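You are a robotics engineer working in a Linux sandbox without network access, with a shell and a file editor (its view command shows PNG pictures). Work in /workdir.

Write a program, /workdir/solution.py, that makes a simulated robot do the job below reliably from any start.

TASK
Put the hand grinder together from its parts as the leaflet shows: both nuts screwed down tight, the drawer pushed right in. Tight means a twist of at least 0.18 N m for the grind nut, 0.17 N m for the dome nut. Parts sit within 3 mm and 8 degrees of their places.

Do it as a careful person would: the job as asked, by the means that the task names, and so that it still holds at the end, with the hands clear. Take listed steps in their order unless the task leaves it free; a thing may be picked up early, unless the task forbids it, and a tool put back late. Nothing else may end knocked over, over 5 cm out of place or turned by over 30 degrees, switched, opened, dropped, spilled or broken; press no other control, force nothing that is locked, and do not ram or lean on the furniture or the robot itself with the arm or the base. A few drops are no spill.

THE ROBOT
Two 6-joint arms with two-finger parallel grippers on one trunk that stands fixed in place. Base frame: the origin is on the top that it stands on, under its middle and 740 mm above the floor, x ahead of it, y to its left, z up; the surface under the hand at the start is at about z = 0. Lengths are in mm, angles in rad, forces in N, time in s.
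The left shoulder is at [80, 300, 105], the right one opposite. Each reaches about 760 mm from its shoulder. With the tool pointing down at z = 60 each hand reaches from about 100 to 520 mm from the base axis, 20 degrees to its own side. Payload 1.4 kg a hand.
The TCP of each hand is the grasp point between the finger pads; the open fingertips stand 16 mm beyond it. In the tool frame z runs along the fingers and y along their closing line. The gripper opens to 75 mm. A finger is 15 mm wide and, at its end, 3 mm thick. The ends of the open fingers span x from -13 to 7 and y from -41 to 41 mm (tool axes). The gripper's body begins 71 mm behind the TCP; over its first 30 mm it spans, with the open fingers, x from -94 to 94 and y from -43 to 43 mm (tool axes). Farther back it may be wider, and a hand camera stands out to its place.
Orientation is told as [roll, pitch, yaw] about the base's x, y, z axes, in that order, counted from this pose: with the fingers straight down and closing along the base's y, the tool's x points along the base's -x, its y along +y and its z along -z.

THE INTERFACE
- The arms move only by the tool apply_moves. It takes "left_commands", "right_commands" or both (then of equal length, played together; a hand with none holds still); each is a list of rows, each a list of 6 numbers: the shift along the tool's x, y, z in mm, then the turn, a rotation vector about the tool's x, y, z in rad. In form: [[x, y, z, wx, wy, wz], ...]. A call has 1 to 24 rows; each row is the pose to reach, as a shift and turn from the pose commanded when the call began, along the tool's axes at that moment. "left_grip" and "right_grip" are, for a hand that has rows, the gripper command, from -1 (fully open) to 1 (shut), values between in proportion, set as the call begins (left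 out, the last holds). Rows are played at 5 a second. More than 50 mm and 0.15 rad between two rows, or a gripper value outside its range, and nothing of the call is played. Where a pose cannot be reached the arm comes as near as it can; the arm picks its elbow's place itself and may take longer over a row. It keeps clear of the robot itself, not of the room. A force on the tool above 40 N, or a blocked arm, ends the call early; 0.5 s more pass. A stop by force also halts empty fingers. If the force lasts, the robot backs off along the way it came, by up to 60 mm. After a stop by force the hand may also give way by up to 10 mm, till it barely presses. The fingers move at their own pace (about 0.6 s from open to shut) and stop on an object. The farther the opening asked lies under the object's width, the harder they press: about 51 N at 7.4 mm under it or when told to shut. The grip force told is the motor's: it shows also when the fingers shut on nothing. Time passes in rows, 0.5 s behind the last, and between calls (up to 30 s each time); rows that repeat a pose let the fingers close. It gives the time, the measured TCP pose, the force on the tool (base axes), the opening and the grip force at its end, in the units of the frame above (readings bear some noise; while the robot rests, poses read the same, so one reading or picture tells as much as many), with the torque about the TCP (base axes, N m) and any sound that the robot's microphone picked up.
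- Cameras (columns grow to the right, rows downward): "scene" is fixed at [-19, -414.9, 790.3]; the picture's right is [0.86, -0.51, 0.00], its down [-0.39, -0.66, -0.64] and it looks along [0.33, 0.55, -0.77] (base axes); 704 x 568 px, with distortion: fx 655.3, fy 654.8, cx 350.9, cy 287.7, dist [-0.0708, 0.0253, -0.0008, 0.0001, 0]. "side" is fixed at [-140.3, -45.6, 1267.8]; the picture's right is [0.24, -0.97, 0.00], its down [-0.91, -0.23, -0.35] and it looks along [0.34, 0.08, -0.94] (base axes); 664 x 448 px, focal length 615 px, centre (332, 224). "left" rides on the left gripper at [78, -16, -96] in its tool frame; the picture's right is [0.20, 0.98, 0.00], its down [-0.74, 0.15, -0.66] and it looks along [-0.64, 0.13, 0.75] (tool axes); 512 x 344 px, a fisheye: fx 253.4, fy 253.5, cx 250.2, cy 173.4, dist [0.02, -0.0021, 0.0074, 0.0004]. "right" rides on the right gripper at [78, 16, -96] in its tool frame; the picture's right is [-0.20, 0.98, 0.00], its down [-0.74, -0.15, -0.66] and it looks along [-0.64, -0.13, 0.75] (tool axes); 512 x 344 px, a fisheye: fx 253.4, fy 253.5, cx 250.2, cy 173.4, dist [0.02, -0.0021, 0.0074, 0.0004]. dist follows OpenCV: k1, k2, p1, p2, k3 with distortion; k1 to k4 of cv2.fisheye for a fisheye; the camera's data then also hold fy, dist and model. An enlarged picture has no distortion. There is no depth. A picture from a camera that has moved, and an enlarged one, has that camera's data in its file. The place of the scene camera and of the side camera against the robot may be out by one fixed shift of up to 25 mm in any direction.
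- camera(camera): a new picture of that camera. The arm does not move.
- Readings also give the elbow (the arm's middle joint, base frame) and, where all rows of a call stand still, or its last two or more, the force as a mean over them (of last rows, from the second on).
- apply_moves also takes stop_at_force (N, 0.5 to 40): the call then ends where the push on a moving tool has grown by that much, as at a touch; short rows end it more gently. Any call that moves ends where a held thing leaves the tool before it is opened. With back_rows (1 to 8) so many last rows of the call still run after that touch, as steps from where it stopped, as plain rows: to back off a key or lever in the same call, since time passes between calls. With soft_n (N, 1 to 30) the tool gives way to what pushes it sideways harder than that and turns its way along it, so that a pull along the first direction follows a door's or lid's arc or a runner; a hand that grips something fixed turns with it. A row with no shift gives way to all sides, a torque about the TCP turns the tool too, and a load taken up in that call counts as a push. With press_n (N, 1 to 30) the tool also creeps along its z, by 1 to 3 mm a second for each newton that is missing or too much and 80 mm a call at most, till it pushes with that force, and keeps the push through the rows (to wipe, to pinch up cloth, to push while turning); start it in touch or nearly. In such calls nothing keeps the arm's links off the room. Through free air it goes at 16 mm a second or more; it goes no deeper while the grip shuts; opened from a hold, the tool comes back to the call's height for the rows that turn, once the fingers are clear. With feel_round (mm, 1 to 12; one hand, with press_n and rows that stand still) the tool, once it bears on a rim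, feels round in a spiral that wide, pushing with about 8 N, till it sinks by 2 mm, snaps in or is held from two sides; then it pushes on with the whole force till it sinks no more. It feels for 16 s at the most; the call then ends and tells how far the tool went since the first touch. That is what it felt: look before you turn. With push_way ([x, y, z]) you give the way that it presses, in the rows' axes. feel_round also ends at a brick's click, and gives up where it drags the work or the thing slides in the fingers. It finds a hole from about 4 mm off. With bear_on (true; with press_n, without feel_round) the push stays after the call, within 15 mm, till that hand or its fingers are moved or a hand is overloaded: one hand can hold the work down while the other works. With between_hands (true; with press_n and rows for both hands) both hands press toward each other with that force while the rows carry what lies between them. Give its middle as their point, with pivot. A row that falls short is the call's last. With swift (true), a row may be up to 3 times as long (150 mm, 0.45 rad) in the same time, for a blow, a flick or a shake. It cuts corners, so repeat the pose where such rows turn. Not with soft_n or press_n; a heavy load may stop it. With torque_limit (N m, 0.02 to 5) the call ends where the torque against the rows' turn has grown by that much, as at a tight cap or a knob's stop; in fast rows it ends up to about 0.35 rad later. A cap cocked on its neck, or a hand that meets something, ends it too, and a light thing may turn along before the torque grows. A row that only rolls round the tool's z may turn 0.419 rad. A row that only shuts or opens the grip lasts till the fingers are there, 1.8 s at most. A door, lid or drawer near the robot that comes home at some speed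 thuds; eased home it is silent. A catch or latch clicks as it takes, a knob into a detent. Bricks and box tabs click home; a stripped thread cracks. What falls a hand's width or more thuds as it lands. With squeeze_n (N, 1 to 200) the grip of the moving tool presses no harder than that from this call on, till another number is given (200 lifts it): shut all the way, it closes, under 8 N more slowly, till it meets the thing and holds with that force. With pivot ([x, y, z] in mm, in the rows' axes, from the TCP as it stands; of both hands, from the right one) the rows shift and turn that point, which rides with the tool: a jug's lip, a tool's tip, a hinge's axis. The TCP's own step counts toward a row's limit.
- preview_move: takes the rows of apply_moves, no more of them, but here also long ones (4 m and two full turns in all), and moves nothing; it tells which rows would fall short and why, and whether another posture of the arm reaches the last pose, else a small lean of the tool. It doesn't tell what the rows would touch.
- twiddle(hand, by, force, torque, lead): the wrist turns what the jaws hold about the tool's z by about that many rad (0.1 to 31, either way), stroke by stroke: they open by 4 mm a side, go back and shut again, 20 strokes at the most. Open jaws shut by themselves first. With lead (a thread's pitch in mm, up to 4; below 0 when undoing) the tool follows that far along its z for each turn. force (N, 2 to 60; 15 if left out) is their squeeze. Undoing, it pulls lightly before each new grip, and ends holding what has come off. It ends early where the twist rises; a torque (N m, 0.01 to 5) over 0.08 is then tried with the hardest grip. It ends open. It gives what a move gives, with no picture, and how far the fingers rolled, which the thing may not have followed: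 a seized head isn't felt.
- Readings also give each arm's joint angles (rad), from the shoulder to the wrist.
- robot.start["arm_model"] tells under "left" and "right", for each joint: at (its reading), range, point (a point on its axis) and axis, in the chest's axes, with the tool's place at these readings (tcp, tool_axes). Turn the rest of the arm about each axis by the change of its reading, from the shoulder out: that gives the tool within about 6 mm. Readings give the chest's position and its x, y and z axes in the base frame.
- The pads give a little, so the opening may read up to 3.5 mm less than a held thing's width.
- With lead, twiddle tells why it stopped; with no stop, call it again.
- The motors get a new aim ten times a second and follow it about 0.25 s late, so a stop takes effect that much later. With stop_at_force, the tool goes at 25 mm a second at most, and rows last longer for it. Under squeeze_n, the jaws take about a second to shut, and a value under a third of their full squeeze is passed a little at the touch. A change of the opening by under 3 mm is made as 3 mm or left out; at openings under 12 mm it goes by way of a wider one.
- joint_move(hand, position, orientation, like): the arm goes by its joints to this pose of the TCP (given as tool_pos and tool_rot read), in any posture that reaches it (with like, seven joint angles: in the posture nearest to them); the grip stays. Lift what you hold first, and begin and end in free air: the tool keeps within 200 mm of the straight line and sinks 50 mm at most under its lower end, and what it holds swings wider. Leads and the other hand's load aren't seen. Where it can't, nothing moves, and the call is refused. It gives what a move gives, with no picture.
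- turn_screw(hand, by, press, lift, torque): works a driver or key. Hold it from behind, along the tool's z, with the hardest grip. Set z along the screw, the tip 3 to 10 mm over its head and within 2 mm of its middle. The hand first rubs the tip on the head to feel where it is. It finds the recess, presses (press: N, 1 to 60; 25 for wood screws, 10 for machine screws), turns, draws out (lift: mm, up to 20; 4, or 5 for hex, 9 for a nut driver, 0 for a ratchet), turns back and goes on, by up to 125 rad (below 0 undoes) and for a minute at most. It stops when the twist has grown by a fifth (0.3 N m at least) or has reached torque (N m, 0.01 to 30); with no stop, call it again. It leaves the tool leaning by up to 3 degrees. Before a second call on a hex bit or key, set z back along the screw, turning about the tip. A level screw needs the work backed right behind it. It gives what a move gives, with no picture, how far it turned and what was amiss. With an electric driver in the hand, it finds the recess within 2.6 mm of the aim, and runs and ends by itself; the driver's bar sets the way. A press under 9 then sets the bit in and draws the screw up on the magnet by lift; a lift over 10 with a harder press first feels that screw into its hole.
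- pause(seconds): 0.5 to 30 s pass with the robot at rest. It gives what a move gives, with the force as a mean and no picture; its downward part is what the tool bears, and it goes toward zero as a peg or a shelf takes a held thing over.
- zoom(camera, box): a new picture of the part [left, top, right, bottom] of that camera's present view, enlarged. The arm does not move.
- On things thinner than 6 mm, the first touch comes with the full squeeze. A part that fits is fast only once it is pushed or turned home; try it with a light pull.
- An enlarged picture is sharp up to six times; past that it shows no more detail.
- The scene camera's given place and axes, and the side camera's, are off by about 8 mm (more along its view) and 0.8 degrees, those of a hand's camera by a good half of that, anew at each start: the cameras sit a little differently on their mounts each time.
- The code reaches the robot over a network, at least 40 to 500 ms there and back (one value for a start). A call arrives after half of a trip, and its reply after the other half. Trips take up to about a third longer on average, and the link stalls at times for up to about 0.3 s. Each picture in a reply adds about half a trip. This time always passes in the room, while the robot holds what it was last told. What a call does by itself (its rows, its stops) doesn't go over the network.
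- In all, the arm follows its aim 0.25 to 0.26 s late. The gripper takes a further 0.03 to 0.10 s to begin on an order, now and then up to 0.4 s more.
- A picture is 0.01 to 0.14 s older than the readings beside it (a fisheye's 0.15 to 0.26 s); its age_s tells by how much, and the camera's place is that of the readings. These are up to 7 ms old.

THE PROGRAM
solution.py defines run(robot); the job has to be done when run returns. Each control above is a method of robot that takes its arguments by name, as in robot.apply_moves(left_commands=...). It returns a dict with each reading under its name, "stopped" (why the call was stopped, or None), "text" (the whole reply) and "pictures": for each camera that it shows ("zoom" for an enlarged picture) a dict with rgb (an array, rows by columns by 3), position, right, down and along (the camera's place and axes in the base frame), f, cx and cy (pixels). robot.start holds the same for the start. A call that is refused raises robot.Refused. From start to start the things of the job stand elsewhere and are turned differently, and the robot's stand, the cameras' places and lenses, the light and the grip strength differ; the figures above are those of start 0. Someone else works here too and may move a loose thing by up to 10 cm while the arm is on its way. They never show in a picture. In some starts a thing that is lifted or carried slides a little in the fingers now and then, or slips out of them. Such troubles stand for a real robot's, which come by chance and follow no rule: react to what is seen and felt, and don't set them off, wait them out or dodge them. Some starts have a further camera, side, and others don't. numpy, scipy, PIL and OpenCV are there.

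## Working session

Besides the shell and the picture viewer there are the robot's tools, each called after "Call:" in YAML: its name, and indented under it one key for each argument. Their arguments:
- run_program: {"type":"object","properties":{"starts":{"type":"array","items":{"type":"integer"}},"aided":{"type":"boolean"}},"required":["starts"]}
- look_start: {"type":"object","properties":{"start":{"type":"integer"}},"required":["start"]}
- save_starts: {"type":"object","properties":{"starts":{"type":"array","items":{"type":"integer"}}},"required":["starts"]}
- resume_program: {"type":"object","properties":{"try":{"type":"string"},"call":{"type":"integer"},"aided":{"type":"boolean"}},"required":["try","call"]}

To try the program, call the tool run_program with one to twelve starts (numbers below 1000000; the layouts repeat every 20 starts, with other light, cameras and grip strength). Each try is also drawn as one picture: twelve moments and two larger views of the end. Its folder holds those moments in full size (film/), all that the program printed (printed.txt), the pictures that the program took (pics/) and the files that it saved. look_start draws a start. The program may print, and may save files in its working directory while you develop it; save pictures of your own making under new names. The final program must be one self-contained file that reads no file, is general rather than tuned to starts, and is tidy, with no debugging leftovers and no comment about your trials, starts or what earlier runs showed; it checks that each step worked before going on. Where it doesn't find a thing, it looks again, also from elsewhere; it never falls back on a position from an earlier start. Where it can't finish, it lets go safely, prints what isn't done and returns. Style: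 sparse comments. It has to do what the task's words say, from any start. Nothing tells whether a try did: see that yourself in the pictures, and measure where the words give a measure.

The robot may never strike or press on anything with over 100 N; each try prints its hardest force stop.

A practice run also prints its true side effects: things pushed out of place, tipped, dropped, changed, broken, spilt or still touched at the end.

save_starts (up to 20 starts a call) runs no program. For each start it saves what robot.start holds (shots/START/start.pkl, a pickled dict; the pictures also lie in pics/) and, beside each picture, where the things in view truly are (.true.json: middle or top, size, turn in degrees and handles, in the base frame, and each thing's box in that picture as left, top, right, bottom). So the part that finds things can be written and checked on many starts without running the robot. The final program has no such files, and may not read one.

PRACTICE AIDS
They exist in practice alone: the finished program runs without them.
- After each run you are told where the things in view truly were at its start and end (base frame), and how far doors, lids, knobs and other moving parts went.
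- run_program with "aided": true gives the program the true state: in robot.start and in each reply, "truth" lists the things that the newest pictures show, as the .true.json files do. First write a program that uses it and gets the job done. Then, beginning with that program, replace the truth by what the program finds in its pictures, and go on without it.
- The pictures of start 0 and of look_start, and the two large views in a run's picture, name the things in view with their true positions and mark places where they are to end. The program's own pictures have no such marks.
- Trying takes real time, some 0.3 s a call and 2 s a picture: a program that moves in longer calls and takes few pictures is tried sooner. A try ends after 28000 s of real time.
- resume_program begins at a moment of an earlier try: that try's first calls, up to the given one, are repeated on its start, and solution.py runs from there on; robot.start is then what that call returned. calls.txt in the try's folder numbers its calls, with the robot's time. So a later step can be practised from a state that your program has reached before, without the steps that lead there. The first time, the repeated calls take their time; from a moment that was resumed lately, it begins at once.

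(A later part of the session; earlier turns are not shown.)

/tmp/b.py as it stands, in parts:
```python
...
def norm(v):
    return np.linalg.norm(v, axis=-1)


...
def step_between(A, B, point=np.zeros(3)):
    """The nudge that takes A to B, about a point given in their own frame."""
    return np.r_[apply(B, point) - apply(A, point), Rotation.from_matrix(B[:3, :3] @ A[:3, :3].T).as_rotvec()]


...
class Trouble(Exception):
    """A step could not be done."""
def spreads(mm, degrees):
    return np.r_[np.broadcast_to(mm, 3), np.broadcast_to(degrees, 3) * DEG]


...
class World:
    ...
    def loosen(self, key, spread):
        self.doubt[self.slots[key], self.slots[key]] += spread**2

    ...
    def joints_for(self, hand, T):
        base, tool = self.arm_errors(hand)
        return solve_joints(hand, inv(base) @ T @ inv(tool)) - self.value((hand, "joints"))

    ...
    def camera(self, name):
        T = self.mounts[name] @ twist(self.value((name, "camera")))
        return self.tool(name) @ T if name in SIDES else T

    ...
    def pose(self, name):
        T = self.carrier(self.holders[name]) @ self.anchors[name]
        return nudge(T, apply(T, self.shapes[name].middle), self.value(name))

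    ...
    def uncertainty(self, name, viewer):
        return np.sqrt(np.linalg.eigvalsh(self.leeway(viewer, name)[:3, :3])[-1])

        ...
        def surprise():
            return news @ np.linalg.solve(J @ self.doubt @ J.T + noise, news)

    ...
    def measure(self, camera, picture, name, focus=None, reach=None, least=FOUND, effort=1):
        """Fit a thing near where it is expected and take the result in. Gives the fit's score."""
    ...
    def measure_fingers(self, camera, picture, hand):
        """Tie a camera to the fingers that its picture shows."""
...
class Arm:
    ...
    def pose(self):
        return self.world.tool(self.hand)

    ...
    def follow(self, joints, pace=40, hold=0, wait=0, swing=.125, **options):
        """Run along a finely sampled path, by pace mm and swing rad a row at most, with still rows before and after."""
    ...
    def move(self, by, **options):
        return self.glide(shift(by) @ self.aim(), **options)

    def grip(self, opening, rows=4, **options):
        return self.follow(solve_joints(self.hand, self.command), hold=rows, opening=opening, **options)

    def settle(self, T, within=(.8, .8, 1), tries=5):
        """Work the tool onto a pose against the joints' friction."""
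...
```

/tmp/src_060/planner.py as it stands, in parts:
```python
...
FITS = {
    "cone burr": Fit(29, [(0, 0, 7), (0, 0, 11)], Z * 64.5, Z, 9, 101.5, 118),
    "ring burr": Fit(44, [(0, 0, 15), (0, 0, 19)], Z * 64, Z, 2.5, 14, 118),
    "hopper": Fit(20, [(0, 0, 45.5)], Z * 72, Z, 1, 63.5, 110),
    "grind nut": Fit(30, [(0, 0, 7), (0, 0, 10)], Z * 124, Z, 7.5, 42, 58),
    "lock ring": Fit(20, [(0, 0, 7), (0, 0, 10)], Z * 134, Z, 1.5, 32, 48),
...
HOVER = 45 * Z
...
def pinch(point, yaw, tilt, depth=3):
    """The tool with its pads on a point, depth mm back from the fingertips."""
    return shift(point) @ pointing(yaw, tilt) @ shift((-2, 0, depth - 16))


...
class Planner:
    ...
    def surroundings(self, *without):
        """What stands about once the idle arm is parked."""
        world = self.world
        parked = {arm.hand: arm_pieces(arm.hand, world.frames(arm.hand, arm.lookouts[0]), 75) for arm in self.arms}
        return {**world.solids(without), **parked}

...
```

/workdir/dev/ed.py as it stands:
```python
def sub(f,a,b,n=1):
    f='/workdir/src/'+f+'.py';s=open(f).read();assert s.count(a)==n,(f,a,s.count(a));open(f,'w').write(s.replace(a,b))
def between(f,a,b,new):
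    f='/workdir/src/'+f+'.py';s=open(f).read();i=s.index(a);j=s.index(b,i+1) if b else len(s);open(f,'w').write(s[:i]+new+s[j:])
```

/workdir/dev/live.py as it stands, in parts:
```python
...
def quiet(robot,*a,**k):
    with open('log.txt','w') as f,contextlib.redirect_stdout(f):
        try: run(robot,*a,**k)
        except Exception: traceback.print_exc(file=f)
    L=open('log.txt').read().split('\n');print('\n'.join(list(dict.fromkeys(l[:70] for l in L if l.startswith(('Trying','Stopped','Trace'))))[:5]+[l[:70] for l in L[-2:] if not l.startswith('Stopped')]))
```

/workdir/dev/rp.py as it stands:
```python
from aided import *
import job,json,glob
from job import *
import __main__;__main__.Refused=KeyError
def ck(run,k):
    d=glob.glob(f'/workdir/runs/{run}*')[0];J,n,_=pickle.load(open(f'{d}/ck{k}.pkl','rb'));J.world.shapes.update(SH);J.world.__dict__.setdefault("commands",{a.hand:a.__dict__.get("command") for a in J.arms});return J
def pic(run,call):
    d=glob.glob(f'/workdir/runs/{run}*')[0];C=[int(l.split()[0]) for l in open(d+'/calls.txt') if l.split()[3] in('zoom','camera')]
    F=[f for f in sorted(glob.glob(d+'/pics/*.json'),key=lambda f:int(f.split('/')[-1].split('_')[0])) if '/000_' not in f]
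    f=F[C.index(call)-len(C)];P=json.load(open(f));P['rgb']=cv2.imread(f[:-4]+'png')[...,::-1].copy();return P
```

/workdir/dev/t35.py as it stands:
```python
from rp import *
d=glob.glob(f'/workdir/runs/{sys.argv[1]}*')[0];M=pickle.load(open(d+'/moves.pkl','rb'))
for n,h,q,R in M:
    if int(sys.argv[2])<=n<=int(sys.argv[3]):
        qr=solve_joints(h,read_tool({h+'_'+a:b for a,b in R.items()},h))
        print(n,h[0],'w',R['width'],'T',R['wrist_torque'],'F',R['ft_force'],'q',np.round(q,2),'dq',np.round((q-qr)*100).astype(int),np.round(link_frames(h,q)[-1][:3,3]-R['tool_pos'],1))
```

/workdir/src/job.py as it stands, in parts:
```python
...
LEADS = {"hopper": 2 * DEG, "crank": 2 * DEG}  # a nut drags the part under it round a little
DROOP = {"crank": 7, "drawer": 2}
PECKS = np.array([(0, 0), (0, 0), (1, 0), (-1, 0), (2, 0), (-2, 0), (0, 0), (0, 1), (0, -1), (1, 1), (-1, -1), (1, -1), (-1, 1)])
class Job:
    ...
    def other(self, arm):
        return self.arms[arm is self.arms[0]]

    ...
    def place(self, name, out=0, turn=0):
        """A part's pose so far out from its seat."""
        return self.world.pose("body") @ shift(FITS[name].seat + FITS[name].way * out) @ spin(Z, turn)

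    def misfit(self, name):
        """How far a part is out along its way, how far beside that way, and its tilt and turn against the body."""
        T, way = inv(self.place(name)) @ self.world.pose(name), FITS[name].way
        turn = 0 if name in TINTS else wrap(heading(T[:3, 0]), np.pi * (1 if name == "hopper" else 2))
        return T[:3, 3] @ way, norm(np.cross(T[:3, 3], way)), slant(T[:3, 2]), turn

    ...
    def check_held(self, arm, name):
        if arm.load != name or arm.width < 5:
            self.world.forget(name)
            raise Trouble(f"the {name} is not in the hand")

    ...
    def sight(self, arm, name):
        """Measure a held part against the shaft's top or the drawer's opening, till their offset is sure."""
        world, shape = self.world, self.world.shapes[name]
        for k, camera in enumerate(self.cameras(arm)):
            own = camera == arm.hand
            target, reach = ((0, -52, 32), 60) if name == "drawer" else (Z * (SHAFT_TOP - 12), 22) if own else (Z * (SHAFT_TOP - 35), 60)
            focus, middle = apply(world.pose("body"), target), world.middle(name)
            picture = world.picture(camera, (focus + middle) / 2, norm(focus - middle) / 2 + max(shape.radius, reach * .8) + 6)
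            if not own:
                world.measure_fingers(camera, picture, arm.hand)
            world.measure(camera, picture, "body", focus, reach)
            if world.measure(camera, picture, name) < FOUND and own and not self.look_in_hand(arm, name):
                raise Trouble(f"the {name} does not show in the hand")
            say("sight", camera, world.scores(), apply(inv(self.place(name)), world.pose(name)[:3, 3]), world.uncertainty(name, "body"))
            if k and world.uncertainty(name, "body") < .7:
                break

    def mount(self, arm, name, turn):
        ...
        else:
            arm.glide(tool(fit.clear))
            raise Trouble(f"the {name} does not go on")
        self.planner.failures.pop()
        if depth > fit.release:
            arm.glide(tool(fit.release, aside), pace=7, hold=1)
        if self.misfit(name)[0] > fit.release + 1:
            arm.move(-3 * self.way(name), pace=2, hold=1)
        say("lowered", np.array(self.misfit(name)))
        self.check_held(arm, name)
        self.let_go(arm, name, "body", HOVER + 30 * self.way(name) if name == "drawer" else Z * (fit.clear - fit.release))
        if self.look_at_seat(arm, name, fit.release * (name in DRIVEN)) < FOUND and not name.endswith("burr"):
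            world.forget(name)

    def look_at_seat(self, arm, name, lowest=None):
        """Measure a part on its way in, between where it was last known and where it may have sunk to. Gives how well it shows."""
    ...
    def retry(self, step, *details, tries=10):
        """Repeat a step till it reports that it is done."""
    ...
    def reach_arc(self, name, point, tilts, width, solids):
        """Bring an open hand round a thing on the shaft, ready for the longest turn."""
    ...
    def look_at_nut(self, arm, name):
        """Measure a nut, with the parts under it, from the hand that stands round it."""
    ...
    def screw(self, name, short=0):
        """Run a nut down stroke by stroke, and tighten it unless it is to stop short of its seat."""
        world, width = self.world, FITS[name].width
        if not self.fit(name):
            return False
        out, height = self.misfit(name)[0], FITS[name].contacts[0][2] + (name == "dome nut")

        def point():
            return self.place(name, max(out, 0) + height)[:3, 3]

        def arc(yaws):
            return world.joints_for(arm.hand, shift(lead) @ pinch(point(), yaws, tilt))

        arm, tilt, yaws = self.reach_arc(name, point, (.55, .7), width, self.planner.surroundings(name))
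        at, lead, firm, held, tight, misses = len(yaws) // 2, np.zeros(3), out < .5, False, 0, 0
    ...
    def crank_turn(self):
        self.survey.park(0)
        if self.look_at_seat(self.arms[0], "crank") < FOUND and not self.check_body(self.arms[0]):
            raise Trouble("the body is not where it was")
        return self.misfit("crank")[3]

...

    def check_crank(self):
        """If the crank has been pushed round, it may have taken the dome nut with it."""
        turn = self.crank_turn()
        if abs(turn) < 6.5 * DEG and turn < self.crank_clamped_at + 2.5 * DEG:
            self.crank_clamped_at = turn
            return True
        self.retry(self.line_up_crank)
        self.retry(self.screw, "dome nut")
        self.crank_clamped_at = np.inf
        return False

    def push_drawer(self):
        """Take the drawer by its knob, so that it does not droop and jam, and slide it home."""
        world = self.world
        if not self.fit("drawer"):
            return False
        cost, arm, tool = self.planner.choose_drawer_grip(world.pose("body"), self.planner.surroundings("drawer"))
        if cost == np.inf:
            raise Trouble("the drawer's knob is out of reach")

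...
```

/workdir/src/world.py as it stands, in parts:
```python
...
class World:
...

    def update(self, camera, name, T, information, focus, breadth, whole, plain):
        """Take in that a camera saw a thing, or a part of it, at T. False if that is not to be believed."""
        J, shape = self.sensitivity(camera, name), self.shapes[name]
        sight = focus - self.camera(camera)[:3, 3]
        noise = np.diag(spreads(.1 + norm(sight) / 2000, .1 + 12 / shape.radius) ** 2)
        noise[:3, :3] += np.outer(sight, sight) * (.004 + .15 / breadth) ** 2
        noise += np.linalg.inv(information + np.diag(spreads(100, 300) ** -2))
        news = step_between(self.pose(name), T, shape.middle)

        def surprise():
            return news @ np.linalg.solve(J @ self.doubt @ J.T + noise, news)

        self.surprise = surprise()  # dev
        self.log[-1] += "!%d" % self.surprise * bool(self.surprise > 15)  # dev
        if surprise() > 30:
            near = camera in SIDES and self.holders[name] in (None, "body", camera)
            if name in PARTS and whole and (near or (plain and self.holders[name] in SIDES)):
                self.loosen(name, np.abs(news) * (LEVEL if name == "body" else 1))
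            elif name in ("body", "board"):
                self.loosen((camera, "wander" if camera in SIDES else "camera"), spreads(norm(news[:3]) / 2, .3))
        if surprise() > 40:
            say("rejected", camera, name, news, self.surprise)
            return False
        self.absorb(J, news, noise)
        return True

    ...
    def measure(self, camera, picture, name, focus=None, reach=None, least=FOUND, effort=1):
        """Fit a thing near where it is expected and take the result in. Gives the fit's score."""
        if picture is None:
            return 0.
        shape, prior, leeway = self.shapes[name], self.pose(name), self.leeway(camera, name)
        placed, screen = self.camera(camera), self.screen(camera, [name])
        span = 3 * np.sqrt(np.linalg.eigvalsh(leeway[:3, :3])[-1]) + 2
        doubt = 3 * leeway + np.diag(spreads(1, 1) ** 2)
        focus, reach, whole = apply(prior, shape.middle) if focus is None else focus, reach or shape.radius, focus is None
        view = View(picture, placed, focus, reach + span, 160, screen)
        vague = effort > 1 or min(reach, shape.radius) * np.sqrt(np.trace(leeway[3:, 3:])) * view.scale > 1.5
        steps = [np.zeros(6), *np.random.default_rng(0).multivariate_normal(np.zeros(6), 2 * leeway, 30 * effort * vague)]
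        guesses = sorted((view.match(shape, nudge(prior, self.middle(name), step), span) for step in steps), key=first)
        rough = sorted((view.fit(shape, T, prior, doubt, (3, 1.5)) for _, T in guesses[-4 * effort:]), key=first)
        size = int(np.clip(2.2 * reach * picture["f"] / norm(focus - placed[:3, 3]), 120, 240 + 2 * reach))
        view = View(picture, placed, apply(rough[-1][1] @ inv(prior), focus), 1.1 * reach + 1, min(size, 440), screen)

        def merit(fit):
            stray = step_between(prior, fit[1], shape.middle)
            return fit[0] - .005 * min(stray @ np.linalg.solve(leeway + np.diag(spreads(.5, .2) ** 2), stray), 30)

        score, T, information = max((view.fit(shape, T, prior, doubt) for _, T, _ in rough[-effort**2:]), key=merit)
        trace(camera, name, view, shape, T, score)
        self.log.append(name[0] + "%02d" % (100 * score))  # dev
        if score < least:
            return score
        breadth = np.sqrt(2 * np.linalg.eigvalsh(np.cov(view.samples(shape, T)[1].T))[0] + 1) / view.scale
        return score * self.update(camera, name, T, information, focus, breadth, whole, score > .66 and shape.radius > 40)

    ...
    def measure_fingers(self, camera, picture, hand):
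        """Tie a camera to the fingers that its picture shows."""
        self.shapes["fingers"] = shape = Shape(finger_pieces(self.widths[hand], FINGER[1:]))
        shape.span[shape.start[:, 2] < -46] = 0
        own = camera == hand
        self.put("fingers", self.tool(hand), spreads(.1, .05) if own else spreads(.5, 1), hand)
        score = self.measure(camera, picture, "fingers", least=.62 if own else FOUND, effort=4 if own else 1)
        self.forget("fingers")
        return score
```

```bash
cd /workdir; python3 - <<'E'
import glob,re
for d in sorted(glob.glob('runs/05[7-8]*')+glob.glob('runs/060*')):
    t=open(d+'/log.txt').read();o=[]
    for st in t.split('#### step ')[1:]:
        k=int(st.split()[0])
        if k>=8:
            v=re.findall(r'seat crank .*> \[.* (-?[\d.]+) *\]',st)
            if 'screw' in st[:12] and k>10: o.append('S'+re.findall(r'arc (\w)\w+ ([\d.]+)',st)[0][1][1:])
            elif v: o.append('%.0f'%float(v[-1]) if len(v)==1 else '%.0f>%.0f'%(float(v[0]),float(v[-1])))
    print(d[14:],*o,end=' | ')
E
cat > solution.py <<'E'
import sys;sys.path.insert(0,'/workdir/dev')
import live,job,numpy as np
def run(robot):
    play=job.Arm.play
    def p(a,*x,**k):
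        r=play(a,*x,**k)
        if a.width<45 and (len(x[0])>4):
            t={o['name']:o for o in robot.camera(camera='right' if a.hand=='left' else 'left')['truth']}
            print('  TRUE w',a.width,k,*[f"{n[-9:]} {t[n]['yaw']}" for n in('dome nut','hand grinder crank','lock ring','grind nut','hand grinder body') if n in t],t.get('dome nut',{}).get('centre'))
        return r
    job.Arm.play=p
    live.quiet(robot,'/workdir/runs/060_start139/ck12.pkl',stop=17)
E
```

```text
109 2 6>3 S.7 2 2 | 115 2 5>2 S.7 -0 -0 | 116 1 5>0 S.7 -2 -2 | 117 3 5>2 S.7 -1 -1 | 118 2 4 S.7 1 1 | 119 2 5>3 S.55 -1 -1 | 120 2 6>1 S.7 -1 -2 | 121 2 6>2 S.7 -1 -1 | 123 4 6>2 S.55 -2 -2 | 124 2 5>2 S.7 -1 -1 | 125 4 5>2 S.7 -2 -1 | 131 2 6>2 S.7 -3 -3 | 122 2 6>3 S.7 -0 -0 | 126 | 127 2 -18>1 S.7 -1 -1 | 128 0>2 7>3 S.7 -3 -3 | 130 2 6>2 S.7 0 0 | 132 2 6>2 S.55 -2 -2 | 133 3 6>2 S.7 -1 -0 | 134 3 6>3 S.7 0 0 | 136 2 | 143 2 7>3 S.55 -0 -0 | 145 2 4 S.7 1 1 | 126 2 5>2 S.7 1 1 | 135 2 6>2 S.7 -1 -1 | 136 2 4 S.7 1 1 | 137 3 6>3 S.7 -0 -0 | 138 2 5>2 S.7 1 2 | 139 2 6>3 S.55 -15 -15>0 S.55 -9>0 S.55 -8>1 S.55 -7>0 S.55 -7>-0 S.55 -5 | 140 3 6>2 S.7 -8 -8>-3 -3 | 141 2 6>2 S.7 -1 -1 | 142 | 144 2 5>2 S.7 -0 -0 | 146 0>2 6>3 S.7 -1 -1 | 147 2 5>2 S.7 -2 -2 | 
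```

Call:
resume_program:
  try: "060_start139"
  call: 435
  aided: true

```text
start 139: the program ran to its end; ended at 1153 s after 131 calls; force stops 0; side effects: none; picture: runs/061_start139/film.png
truly, at the start (base frame, mm): hand grinder body middle [362.0, 4.0, 93.0], turned -175.0 degrees; cone burr middle [200.0, 132.0, 16.0], turned -105.0 degrees; ring burr middle [242.0, 225.0, 20.0], turned 98.0 degrees; copper hopper middle [372.0, 156.0, 36.0], turned -98.0 degrees; lock ring middle [238.0, 1.0, 15.0], turned -178.0 degrees; hand grinder crank middle [298.0, -147.0, 28.0], turned -94.0 degrees; hand grinder drawer middle [403.0, -163.0, 31.0], turned -94.0 degrees; grind nut middle [207.0, -87.0, 15.0], turned -85.0 degrees; dome nut middle [254.0, -186.0, 20.0], turned 120.0 degrees; green staff t-shirt middle [428.0, 449.0, 40.0], its own corners (two of the hem, then the upper outer ends) [[489.0, 339.0, 2.0], [309.0, 469.0, 2.0], [315.0, 451.0, 19.0], [481.0, 449.0, 1.0]], the middle of its top edge [357.0, 507.0, 11.0], 14% lying open; grinder parts board middle [345.0, 7.0, 5.0], turned -94.0 degrees; siphon leaflet middle [391.0, 237.0, -187.0], turned -92.0 degrees; grinder leaflet middle [617.0, -8.0, 133.0], turned -90.0 degrees; wheel leaflet middle [601.0, 229.0, -187.0], turned -92.0 degrees; gas charger middle [199.0, 159.0, -278.0], turned -92.0 degrees; siphon bottle middle [124.0, 286.0, -240.0], turned -92.0 degrees
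truly, at the end (base frame, mm): hand grinder body middle [365.0, 4.0, 93.0], turned -177.0 degrees; cone burr middle [365.0, 7.0, 85.0], turned 129.0 degrees; ring burr middle [365.0, 7.0, 84.0], turned 75.0 degrees; copper hopper middle [365.0, 6.0, 108.0], turned 178.0 degrees; lock ring middle [366.0, 7.0, 149.0], turned -159.0 degrees; hand grinder crank middle [323.0, 5.0, 172.0], turned -177.0 degrees; hand grinder drawer middle [365.0, 30.0, 45.0], turned -177.0 degrees; grind nut middle [365.0, 7.0, 139.0], turned -105.0 degrees; dome nut middle [365.0, 7.0, 176.0], turned 154.0 degrees; green staff t-shirt middle [428.0, 449.0, 40.0], its own corners (two of the hem, then the upper outer ends) [[489.0, 339.0, 2.0], [309.0, 469.0, 2.0], [315.0, 451.0, 19.0], [481.0, 449.0, 1.0]], the middle of its top edge [357.0, 507.0, 11.0], 14% lying open; grinder parts board middle [346.0, 6.0, 5.0], turned -94.0 degrees
truly, parts that move: label printer cover turns from 0 (shut) to 100 (open) degrees: -0 at the start, -0 to -0 on the way, -0 at the end; grounds drawer slides from 0 (shut) to 75 (open) mm: 0 at the start, 0 to 0 on the way, 0 at the end; mill crank turns from 0 (shut) to 360 (open) degrees: 0 at the start, 0 to 0 on the way, 0 at the end; print key of the label printer slides from 0 (shut) to 3 (open) mm: -0 at the start, -0 to -0 on the way, -0 at the end
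Done: the crank checked again
```

```bash
cd /workdir; grep -E "TRUE|^stroke|####|knob" runs/061_start139/log.txt | cut -c1-170 | head -30
```

```text
#### step 12 screw ('dome nut',) call 435 cpu 1
  TRUE w 37.4 {'opening': 38} dome nut -134.0 der crank -174.0 lock ring -159.0 grind nut -105.0 nder body -177.0 [365.0, 7.0, 177.0]
  TRUE w 21.7 {'opening': 0, 'squeeze_n': 25} dome nut -138.0 der crank -174.0 lock ring -159.0 grind nut -105.0 nder body -177.0 [365.0, 7.0, 177.0]
  TRUE w 21.7 {'torque_limit': 0.15} dome nut 91.0 der crank -175.0 lock ring -159.0 grind nut -105.0 nder body -177.0 [365.0, 7.0, 177.0]
stroke 0 False True 1.17 turned 2.28 w 21.7 21.7 [0.91 0.67 0.16]
  TRUE w 37.6 {'opening': 38} dome nut 91.0 der crank -175.0 lock ring -159.0 grind nut -105.0 nder body -177.0 [365.0, 7.0, 177.0]
  TRUE w 21.9 {'opening': 0, 'squeeze_n': 25} dome nut 88.0 der crank -175.0 lock ring -159.0 grind nut -105.0 nder body -177.0 [365.0, 7.0, 177.0]
  TRUE w 21.9 {'torque_limit': 0.15} dome nut -44.0 der crank -176.0 lock ring -159.0 grind nut -105.0 nder body -177.0 [365.0, 7.0, 177.0]
stroke 1 False True 0.71 turned 2.29 w 21.9 21.9 [ 1.5   0.81 -1.91]
  TRUE w 37.8 {'opening': 38} dome nut -44.0 der crank -175.0 lock ring -159.0 grind nut -105.0 nder body -177.0 [365.0, 7.0, 176.0]
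  TRUE w 21.5 {'opening': 0, 'squeeze_n': 50} dome nut -48.0 der crank -176.0 lock ring -159.0 grind nut -105.0 nder body -177.0 [365.0, 7.0, 176.0]
  TRUE w 21.5 {'torque_limit': 0.26} dome nut -93.0 der crank -176.0 lock ring -159.0 grind nut -105.0 nder body -177.0 [365.0, 7.0, 176.0]
stroke 2 True True 0.26 turned 0.79 w 21.5 21.5 [ 1.7   0.88 -0.1 ]
  TRUE w 38.4 {'opening': 38} dome nut -93.0 der crank -176.0 lock ring -159.0 grind nut -105.0 nder body -177.0 [365.0, 7.0, 176.0]
  TRUE w 21.7 {'opening': 0, 'squeeze_n': 25} dome nut -93.0 der crank -176.0 lock ring -159.0 grind nut -105.0 nder body -177.0 [365.0, 7.0, 176.0]
  TRUE w 21.7 {'torque_limit': 0.15} dome nut 155.0 der crank -177.0 lock ring -159.0 grind nut -105.0 nder body -177.0 [365.0, 7.0, 176.0]
stroke 3 False False 0.1 turned 1.95 w 21.7 21.7 [ 1.03  0.54 -1.22]
  TRUE w 37.6 {'opening': 38} dome nut 155.0 der crank -177.0 lock ring -159.0 grind nut -105.0 nder body -177.0 [365.0, 7.0, 176.0]
  TRUE w 23.0 {'opening': 0, 'squeeze_n': 50} dome nut 155.0 der crank -177.0 lock ring -159.0 grind nut -105.0 nder body -177.0 [365.0, 7.0, 176.0]
  TRUE w 21.5 {'torque_limit': 0.26} dome nut 154.0 der crank -177.0 lock ring -159.0 grind nut -105.0 nder body -177.0 [365.0, 7.0, 176.0]
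stroke 4 True False 0.0 turned 0.4 w 23.0 21.5 [ 0.89  0.07 -2.  ]
  TRUE w 38.4 {'opening': 38} dome nut 154.0 der crank -177.0 lock ring -159.0 grind nut -105.0 nder body -177.0 [365.0, 7.0, 176.0]
  TRUE w 23.0 {'opening': 0, 'squeeze_n': 50} dome nut 154.0 der crank -177.0 lock ring -159.0 grind nut -105.0 nder body -177.0 [365.0, 7.0, 176.0]
  TRUE w 21.5 {'torque_limit': 0.26} dome nut 154.0 der crank -177.0 lock ring -159.0 grind nut -105.0 nder body -177.0 [365.0, 7.0, 176.0]
stroke 5 True False 0.17 turned 0.41 w 23.0 21.5 [-0.04  0.05 -1.12]
  TRUE w 38.4 {'opening': 38} dome nut 154.0 der crank -177.0 lock ring -159.0 grind nut -105.0 nder body -177.0 [365.0, 7.0, 176.0]
#### step 13 check_crank () call 469 cpu 5
#### step 14 fit ('drawer',) call 475 cpu 7
#### step 15 push_drawer () call 511 cpu 19
  TRUE w 37.8 {} dome nut 154.0 der crank -177.0 lock ring -159.0 grind nut -105.0 nder body -177.0 [365.0, 7.0, 176.0]
```

```bash
cd /workdir; cd dev; python3 t35.py 060_start139 440 460 | cut -c1-150; cd ..; printf 'def run(robot):\n    pass\n' > solution.py; dev/lg 060_start140 12 12 | grep "^stroke" | cut -c1-90
```

```text
440 l w 48.5 T [-0.01, -0.05, 0.03] F [-2.9, 2.6, -3.1] q [-0.78  0.17  1.28  0.98  0.07  0.06] dq [ 0  0  1 -1  0  0] [-0.4  0.6 -2. ]
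441 l w 48.5 T [0.0, 0.06, -0.03] F [2.2, -1.7, 0.3] q [-0.78  0.17  1.4   0.9   0.06  0.06] dq [ 0  0  2 -2  0  0] [ 1.1  0.2 -3.2]
442 l w 37.4 T [-0.12, 0.01, 0.02] F [-4.2, 8.1, -6.3] q [-0.93  0.45  1.01  1.39 -0.5  -1.21] dq [0 0 1 0 0 0] [-0.5  0.3 -1.6]
444 l w 21.7 T [0.02, 0.07, 0.0] F [1.8, -1.3, 1.4] q [-0.93  0.45  1.01  1.39 -0.5  -1.21] dq [ 0 -1  2 -2  0  0] [-0.7 -0.6 -0.8]
445 l w 21.7 T [-0.59, -1.06, 0.02] F [-13.7, 8.0, 0.0] q [-0.66  0.47  0.98  1.41  0.56  1.25] dq [0 1 0 0 1 2] [ 1.4 -0.9 -0.5]
446 l w 37.6 T [-0.07, 0.0, 0.0] F [-2.1, 3.6, -3.8] q [-0.93  0.45  1.01  1.39 -0.5  -1.22] dq [ 0  0  1 -1 -1 -1] [-0.4  0.1 -2.7]
447 l w 21.7 T [-0.14, -0.02, 0.03] F [-0.5, 1.1, 0.4] q [-0.93  0.45  1.01  1.39 -0.5  -1.22] dq [ 0 -1  2 -2  0  0] [-0.1 -1.3 -0.7]
448 l w 21.7 T [-0.68, -1.18, -0.09] F [-14.5, 10.2, -2.1] q [-0.66  0.47  0.98  1.41  0.56  1.25] dq [ 0  1 -1  0  1  2] [ 2.1 -1.6 -0.2]
449 l w 37.6 T [0.0, 0.01, -0.01] F [-0.5, 2.4, -2.6] q [-0.93  0.45  1.01  1.38 -0.5  -1.22] dq [ 0  0  0  0 -1 -1] [-0.6 -0.4 -0.8]
450 l w 21.9 T [-0.08, -0.07, 0.01] F [0.5, -0.1, 0.4] q [-0.93  0.45  1.01  1.38 -0.5  -1.22] dq [ 0  0  0 -1  0  0] [ 0.2 -2.1  0.7]
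451 l w 21.9 T [-0.22, -0.39, 0.04] F [-7.0, 3.1, 0.0] q [-0.66  0.48  0.98  1.4   0.56  1.25] dq [ 0  1 -1  0  1  1] [ 2.8 -2.   1.1]
452 l w 37.8 T [-0.04, 0.01, -0.02] F [0.5, 0.6, -1.4] q [-0.93  0.46  1.01  1.38 -0.5  -1.22] dq [ 0  1 -1  1 -1 -1] [ 0.3  0.6 -1. ]
453 l w 37.8 T [-0.03, -0.03, 0.01] F [-0.9, 1.0, -1.6] q [-0.93  0.45  1.01  1.39 -0.51 -1.22] dq [ 0 -1  2 -1  0  0] [-0.3 -0.  -0.8]
454 l w 21.5 T [0.0, 0.07, 0.0] F [2.0, -1.9, 2.4] q [-0.93  0.45  1.01  1.39 -0.51 -1.22] dq [ 0 -1  2 -1  0  0] [ 0.1 -0.4 -0.8]
455 l w 21.5 T [0.16, -0.04, 0.02] F [-1.5, 1.0, -2.2] q [-0.9   0.29  1.25  1.11 -0.4  -0.79] dq [0 0 0 0 0 0] [ 0.  0. -0.]
456 l w 38.4 T [-0.03, -0.01, -0.04] F [-1.6, 2.6, -2.0] q [-0.93  0.45  1.02  1.38 -0.5  -1.22] dq [ 0  0  0  0 -1  0] [-0.1  0.2 -1.6]
457 l w 23.0 T [0.08, 0.05, 0.02] F [-0.8, 0.7, -0.1] q [-0.93  0.45  1.02  1.38 -0.5  -1.22] dq [ 0  0  1 -1  0  0] [ 0.3 -0.7 -1.5]
458 l w 21.5 T [0.14, -0.06, -0.09] F [-0.6, 1.5, -0.9] q [-0.9   0.29  1.25  1.1  -0.4  -0.78] dq [0 0 0 0 0 0] [0. 0. 0.]
459 l w 38.4 T [0.01, 0.01, 0.09] F [0.4, -0.6, -0.8] q [-0.78  0.17  1.43  0.87  0.06  0.06] dq [0 0 0 0 0 1] [0.4 0.6 1.8]
460 l w 38.4 T [-0.06, -0.02, 0.01] F [-1.3, 1.7, -3.0] q [-0.78  0.22  1.2   1.05  0.06  0.06] dq [0 0 0 0 0 1] [ 0.8  0.8 -0.4]
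```

Call:
resume_program:
  try: "060_start139"
  call: 454

```text
start 139: the program ran to its end; ended at 1020 s after 0 calls; force stops 0; side effects: boxmill dome is still touched; picture: runs/062_start139/film.png
truly, at the start (base frame, mm): hand grinder body middle [362.0, 4.0, 93.0], turned -175.0 degrees; cone burr middle [200.0, 132.0, 16.0], turned -105.0 degrees; ring burr middle [242.0, 225.0, 20.0], turned 98.0 degrees; copper hopper middle [372.0, 156.0, 36.0], turned -98.0 degrees; lock ring middle [238.0, 1.0, 15.0], turned -178.0 degrees; hand grinder crank middle [298.0, -147.0, 28.0], turned -94.0 degrees; hand grinder drawer middle [403.0, -163.0, 31.0], turned -94.0 degrees; grind nut middle [207.0, -87.0, 15.0], turned -85.0 degrees; dome nut middle [254.0, -186.0, 20.0], turned 120.0 degrees; green staff t-shirt middle [428.0, 449.0, 40.0], its own corners (two of the hem, then the upper outer ends) [[489.0, 339.0, 2.0], [309.0, 469.0, 2.0], [315.0, 451.0, 19.0], [481.0, 449.0, 1.0]], the middle of its top edge [357.0, 507.0, 11.0], 14% lying open; grinder parts board middle [345.0, 7.0, 5.0], turned -94.0 degrees; siphon leaflet middle [391.0, 237.0, -187.0], turned -92.0 degrees; grinder leaflet middle [617.0, -8.0, 133.0], turned -90.0 degrees; wheel leaflet middle [601.0, 229.0, -187.0], turned -92.0 degrees; gas charger middle [199.0, 159.0, -278.0], turned -92.0 degrees; siphon bottle middle [124.0, 286.0, -240.0], turned -92.0 degrees
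truly, at the end (base frame, mm): hand grinder body middle [365.0, 4.0, 93.0], turned -177.0 degrees; cone burr middle [365.0, 7.0, 85.0], turned 129.0 degrees; ring burr middle [365.0, 7.0, 84.0], turned 75.0 degrees; copper hopper middle [365.0, 7.0, 108.0], turned 178.0 degrees; lock ring middle [366.0, 8.0, 149.0], turned -159.0 degrees; hand grinder crank middle [323.0, 15.0, 172.0], turned 169.0 degrees; hand grinder drawer middle [403.0, -164.0, 31.0], turned -94.0 degrees; grind nut middle [365.0, 7.0, 139.0], turned -105.0 degrees; dome nut middle [365.0, 7.0, 176.0], turned 178.0 degrees; grinder parts board middle [346.0, 6.0, 5.0], turned -94.0 degrees; grinder leaflet middle [617.0, -8.0, 133.0], turned -90.0 degrees
```

```bash
cd /workdir; python3 - <<'E'
import glob,re,collections
C=collections.Counter();ex=collections.defaultdict(list)
for d in sorted(glob.glob('runs/0[456]*')):
    try: t=open(d+'/log.txt').read()
    except: continue
    L=t.split('\n')
    for i,l in enumerate(L):
        if 'slipped out' in l or 'is not in the hand' in l:
            st=[x for x in L[:i] if x.startswith('####')][-1]
            print(d[5:],st[10:34],'|',L[i-2][:22],'|',L[i-1][:34])
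    if d[5:8] in('057','058','060') and 'Stopped' not in t:
        for l in L:
            for n,s,u in re.findall(r'([a-z])(\d\d)!(\d+)',l):
                if int(s)<60: ex[l.split()[0]+' '+n].append(s+'!'+u)
for k,v in ex.items(): print(k,*v)
E
```

```text
042_start80 3 fit ('hopper',) call 1 | sight left <b66 h73> [ | stopped: stopped in row 4 (left ha
057_start116 9 fit ('dome nut',) call | sight side <f00 b74 d0 | stopped: stopped in row 5 (left ha
057_start125 14 fit ('drawer',) call  | width 57.5 | stopped: stopped in row 4 (right h
058_start127 14 fit ('drawer',) call  | body right <b59> | stopped: stopped in row 6 (left ha
058_start128 8 fit ('crank',) call 29 | body right <b75> | stopped: stopped in row 3 (left ha
058_start128 14 fit ('drawer',) call  | width 57.6 | stopped: stopped in row 5 (right h
060_start144 2 fit ('ring burr',) cal | width 43.6 | stopped: stopped in row 5 (right h
060_start146 8 fit ('crank',) call 31 | in hand right <c82!34> | stopped: stopped in row 1 (right h
sight g 58!24 52!25
sight d 55!19 43!37 48!18 57!39 53!16 57!89
in d 58!47
sight b 59!48 52!69 51!15 56!25 54!41 51!40 48!17 59!38 48!20 46!92 57!23 45!21 42!48 44!18
sight r 48!29 56!43
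sight f 42!44
seat b 54!23 45!27 55!30 59!31 54!69 57!16 54!21 56!20 46!67 45!17
seat r 51!18 51!38
height b 51!16 59!19 56!17
sight c 48!28 55!57
seat d 55!17 57!36 56!40 44!66 45!64 45!60 44!67 51!24 48!27 47!30 48!33 47!82 59!17
low c 52!143
in c 51!100
seat g 53!15 58!15
body d 53!32
low d 59!22
in b 52!19
height d 59!18 59!20
```

```bash
cd /workdir; diff -rq /tmp/src_060 src | grep -v pycache; PYTHONPATH=dev python3 - <<'E'
from ed import *
sub('world','focus, breadth, whole, plain):','focus, breadth, whole, score):')
sub('world','''        if surprise() > 30:
            near = camera in SIDES and self.holders[name] in (None, "body", camera)
            if name in PARTS and whole and (near or (plain and self.holders[name] in SIDES)):
                self.loosen(name, np.abs(news) * (LEVEL if name == "body" else 1))
            elif name in ("body", "board"):
                self.loosen((camera, "wander" if camera in SIDES else "camera"), spreads(norm(news[:3]) / 2, .3))
        if surprise() > 40:
''','''        plain, holder, far = score > .6 or name == "board", self.holders[name], spreads(norm(news[:3]) / 2, .3)
        if plain and surprise() > 30:
            near = camera in SIDES and holder in (None, "body", camera)
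            large = score > .66 and shape.radius > 40 and holder in SIDES
            if name in PARTS and whole and (near or large):
                self.loosen(name, np.abs(news) * (LEVEL if name == "body" else 1))
            elif name in ("body", "board"):
                self.loosen((camera, "wander" if camera in SIDES else "camera"), far)
            elif large:
                self.loosen((holder, "camera" if camera == holder else "base"), far)
        if surprise() > (40 if plain else 15):
''')
sub('world','whole, score > .66 and shape.radius > 40)','whole, score)')
sub('world','least=.62 if own else FOUND, effort=4 if own else 1)','least=.62 if own else .5, effort=4 if self.uncertainty("fingers", camera) > 3 else 1)')
sub('job','''            if not own:
                world.measure_fingers(camera, picture, arm.hand)
            world.measure(camera, picture, "body", focus, reach)
''','''            world.measure(camera, picture, "body", focus, reach)
            if not own:
                world.measure_fingers(camera, picture, arm.hand)
''')
sub('job','''        say("lowered", np.array(self.misfit(name)))
        self.check_held(arm, name)
''','''        say("lowered", np.array(self.misfit(name)))
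        self.check_held(arm, name)
        if self.misfit(name)[0] > fit.release + 14 or self.misfit(name)[1] > 7:
            world.loosen((arm.hand, "base"), spreads(5, .3))
            arm.move(self.way(name) * (fit.clear - self.misfit(name)[0]))
            raise Trouble(f"the {name} went astray")
''')
sub('job','''            return self.place(name, max(out, 0) + height)[:3, 3]
''','''            return self.place(name, max(out + 7 + (name == "dome nut"), lowest))[:3, 3]
''')
sub('job','''        out, height = self.misfit(name)[0], FITS[name].contacts[0][2] + (name == "dome nut")
''','''        out, (height, lowest) = self.misfit(name)[0], NUT_GRIPS[name]
''')
sub('job','max(out + 7 + (name == "dome nut"), lowest)','max(out + height, lowest)')
sub('job','''DROOP = {''','''NUT_GRIPS = {"grind nut": (7, 7), "dome nut": (8, 9.5)}  # the pads' height on the nut, and their least height over its seat
DROOP = {''')
between('job','    def check_crank(','    def push_drawer(','''    def slacken(self, name):
        """Undo a nut by part of a turn."""
        world, width = self.world, FITS[name].width

        def point():
            return self.place(name, NUT_GRIPS[name][1])[:3, 3]

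        arm, tilt, yaws = self.reach_arc(name, point, (.55, .7), width, self.planner.surroundings(name))
        self.look_at_nut(arm, name)
        arc = pinch(point(), yaws[len(yaws) // 2::-1], tilt)
        arm.settle(arc[0], (2, 2, 1.5))
        arm.grip(0, 4, squeeze_n=200)
        arm.follow(world.joints_for(arm.hand, arc), swing=.07)
        held = arm.width > width - 6
        arm.follow(world.joints_for(arm.hand, arc[::-1]), wait=3, opening=width + 14)
        arm.move(HOVER)
        return held

    def check_crank(self):
        """If the crank has been pushed round, it may have taken the dome nut with it."""
        turn = self.crank_turn()
        if abs(turn) < 6.5 * DEG and turn < self.crank_clamped_at + 2.5 * DEG:
            self.crank_clamped_at = turn
            return True
        self.crank_clamped_at = -np.inf
        self.retry(self.slacken, "dome nut")
        self.retry(self.line_up_crank)
        self.retry(self.screw, "dome nut")
        self.crank_clamped_at = np.inf
        return False

''')
E
grep -n "contacts\[0\]\[2\]" src/*.py; grep -n '"dome nut": Fit' src/planner.py; dev/stub 060_start139 13 18; grep "####" runs/060_start139/log.txt | sed -n 14p
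```

```text
15:    "dome nut": Fit(24, [(0, 0, 7.5), (0, 0, 11)], Z * 156, Z, 7, 10, 26),
#### step 13 check_crank () call 464 cpu 199
```

```bash
cd /workdir; sed -i 's/"dome nut": (8, 9.5)}/"dome nut": (8.5, 9.7)}/' src/job.py; grep -n "^NUT_GRIPS" src/job.py
```

```text
8:NUT_GRIPS = {"grind nut": (7, 7), "dome nut": (8.5, 9.7)}  # the pads' height on the nut, and their least height over its seat
```

Call:
resume_program:
  try: "060_start139"
  call: 464

```text
start 139: the program ran to its end; ended at 1275 s after 138 calls; force stops 0; side effects: none; picture: runs/063_start139/film.png
truly, at the start (base frame, mm): hand grinder body middle [362.0, 4.0, 93.0], turned -175.0 degrees; cone burr middle [200.0, 132.0, 16.0], turned -105.0 degrees; ring burr middle [242.0, 225.0, 20.0], turned 98.0 degrees; copper hopper middle [372.0, 156.0, 36.0], turned -98.0 degrees; lock ring middle [238.0, 1.0, 15.0], turned -178.0 degrees; hand grinder crank middle [298.0, -147.0, 28.0], turned -94.0 degrees; hand grinder drawer middle [403.0, -163.0, 31.0], turned -94.0 degrees; grind nut middle [207.0, -87.0, 15.0], turned -85.0 degrees; dome nut middle [254.0, -186.0, 20.0], turned 120.0 degrees; green staff t-shirt middle [428.0, 449.0, 40.0], its own corners (two of the hem, then the upper outer ends) [[489.0, 339.0, 2.0], [309.0, 469.0, 2.0], [315.0, 451.0, 19.0], [481.0, 449.0, 1.0]], the middle of its top edge [357.0, 507.0, 11.0], 14% lying open; grinder parts board middle [345.0, 7.0, 5.0], turned -94.0 degrees; siphon leaflet middle [391.0, 237.0, -187.0], turned -92.0 degrees; grinder leaflet middle [617.0, -8.0, 133.0], turned -90.0 degrees; wheel leaflet middle [601.0, 229.0, -187.0], turned -92.0 degrees; gas charger middle [199.0, 159.0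, -278.0], turned -92.0 degrees; siphon bottle middle [124.0, 286.0, -240.0], turned -92.0 degrees
truly, at the end (base frame, mm): hand grinder body middle [365.0, 4.0, 93.0], turned -177.0 degrees; cone burr middle [365.0, 7.0, 85.0], turned 129.0 degrees; ring burr middle [365.0, 6.0, 84.0], turned 75.0 degrees; copper hopper middle [365.0, 6.0, 108.0], turned 178.0 degrees; lock ring middle [366.0, 8.0, 149.0], turned -158.0 degrees; hand grinder crank middle [323.0, 6.0, 172.0], turned -179.0 degrees; hand grinder drawer middle [361.0, 79.0, 43.0], turned -176.0 degrees; grind nut middle [365.0, 7.0, 139.0], turned -105.0 degrees; dome nut middle [365.0, 7.0, 176.0], turned 156.0 degrees; grinder parts board middle [346.0, 6.0, 5.0], turned -94.0 degrees; grinder leaflet middle [617.0, -8.0, 133.0], turned -90.0 degrees; green staff t-shirt middle [428.0, 449.0, 40.0], its own corners (two of the hem, then the upper outer ends) [[489.0, 339.0, 2.0], [309.0, 469.0, 2.0], [315.0, 451.0, 19.0], [481.0, 449.0, 1.0]], the middle of its top edge [357.0, 507.0, 11.0], 14% lying open; siphon leaflet middle [391.0, 237.0, -187.0], turned -92.0 degrees; charger holder middle [196.0, 84.0, -273.0], turned -92.0 degrees; gas charger middle [199.0, 159.0, -278.0], turned -92.0 degrees; wheel leaflet middle [601.0, 229.0, -187.0], turned -92.0 degrees
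Trying again: a part slipped out of the left hand
#### step 18 push_drawer () call 602 cpu 51
```

```bash
cd /workdir; dev/lg 063_start139 | sed -E 's/<[^>]*>//' | cut -c1-110 | grep -E "####|stroke|stopped|Trying" | head -24; cat > dev/e2.py <<'E'
import live,job,numpy as np
from job import *
def probe(J,name):
    world=J.world;width=FITS[name].width;R=world.robot
    def point(): return J.place(name,NUT_GRIPS[name][1])[:3,3]
    arm,tilt,yaws=J.reach_arc(name,point,(.55,.7),width,J.planner.surroundings(name))
    def truth():
        t={o['name']:o for o in R.camera(camera=J.other(arm).hand)['truth']}
        return [t[n]['yaw'] for n in('dome nut','hand grinder crank','grind nut','copper hopper','hand grinder body') if n in t]
    def tq():
        r=world.reply;F=np.array(r[arm.hand+'_ft_force']);T=np.array(r[arm.hand+'_wrist_torque']);return round(float((T+np.cross(arm.pose[:3,3]-point(),F)/1000)[2]),2)
    arc=lambda y:world.joints_for(arm.hand,pinch(point(),y,tilt))
    at=yaws[len(yaws)//2]
    for lim in(.26,.26,.32,.38,None,None,-1):
        arm.follow(arc(np.linspace(at,yaws[0]-.8*(lim==-1),12)),wait=3,hold=1,swing=.14,opening=width+14)
        J.look_at_nut(arm,name);arm.settle(pinch(point(),yaws[0]-.8*(lim==-1),tilt),(2,2,1.5))
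        arm.grip(0,4,squeeze_n=50);b=arm.pose;t0=truth()
        if lim and lim>0: free=arm.follow(arc(yaws[:9]),swing=.035,torque_limit=lim)
        else:
            c=[]
            for y in (np.linspace(yaws[0],yaws[8],24)[::-1 if lim else 1]):
                arm.follow(arc(np.array([y])),hold=1);c.append('%s/%s'%(tq(),arm.width))
            print('CURVE',*c);free=None
        turned=-step_between(b,arm.pose)[5];at=yaws[0]-turned
        print('PROBE',lim,free,round(turned,2),t0,truth(),world.reply['text'].count('crack'),flush=True)
    arm.grip(40);arm.move(HOVER);raise KeyboardInterrupt
def run(robot,ck,name):
    job.Job.steps=lambda J:[('probe',lambda:0)]*0+[('p',J.probe,name)]*30
    job.Job.probe=probe
    live.quiet(robot,ck)
E
grep "####" runs/063_start139/log.txt | tail -3
```

```text
#### step 13 check_crank () call 464 cpu 0
#### step 14 slacken ('dome nut',) call 470 cpu 2
#### step 15 line_up_crank () call 481 cpu 3
#### step 16 screw ('dome nut',) call 501 cpu 8
stroke 0 True True 0.26 turned 0.79 w 21.5 21.3 [0.54 0.13 1.59]
stopped: stopped in row 4 (left hand): the torque grew by the amount asked; the commanded pose is now the meas
stroke 1 False False 0.1 turned 0.3 w 21.7 21.7 [-0.24 -0.48 -1.56]
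stopped: stopped in row 13 (left hand): the torque grew by the amount asked; the commanded pose is now the mea
stroke 2 True False 0.04 turned 0.37 w 22.8 21.5 [0.27 -0.1 -0.22]
stopped: stopped in row 13 (left hand): the torque grew by the amount asked; the commanded pose is now the mea
stroke 3 True False 0.0 turned 0.37 w 23.0 21.5 [0.03 -0.29 -1.59]
#### step 17 fit ('drawer',) call 531 cpu 12
stopped: stopped in row 5 (left hand): the held thing left the tool; the commanded pose is now the measured on
Trying again: a part slipped out of the left hand
#### step 18 push_drawer () call 602 cpu 51
#### step 16 screw ('dome nut',) call 501 cpu 8
#### step 17 fit ('drawer',) call 531 cpu 12
#### step 18 push_drawer () call 602 cpu 51
```

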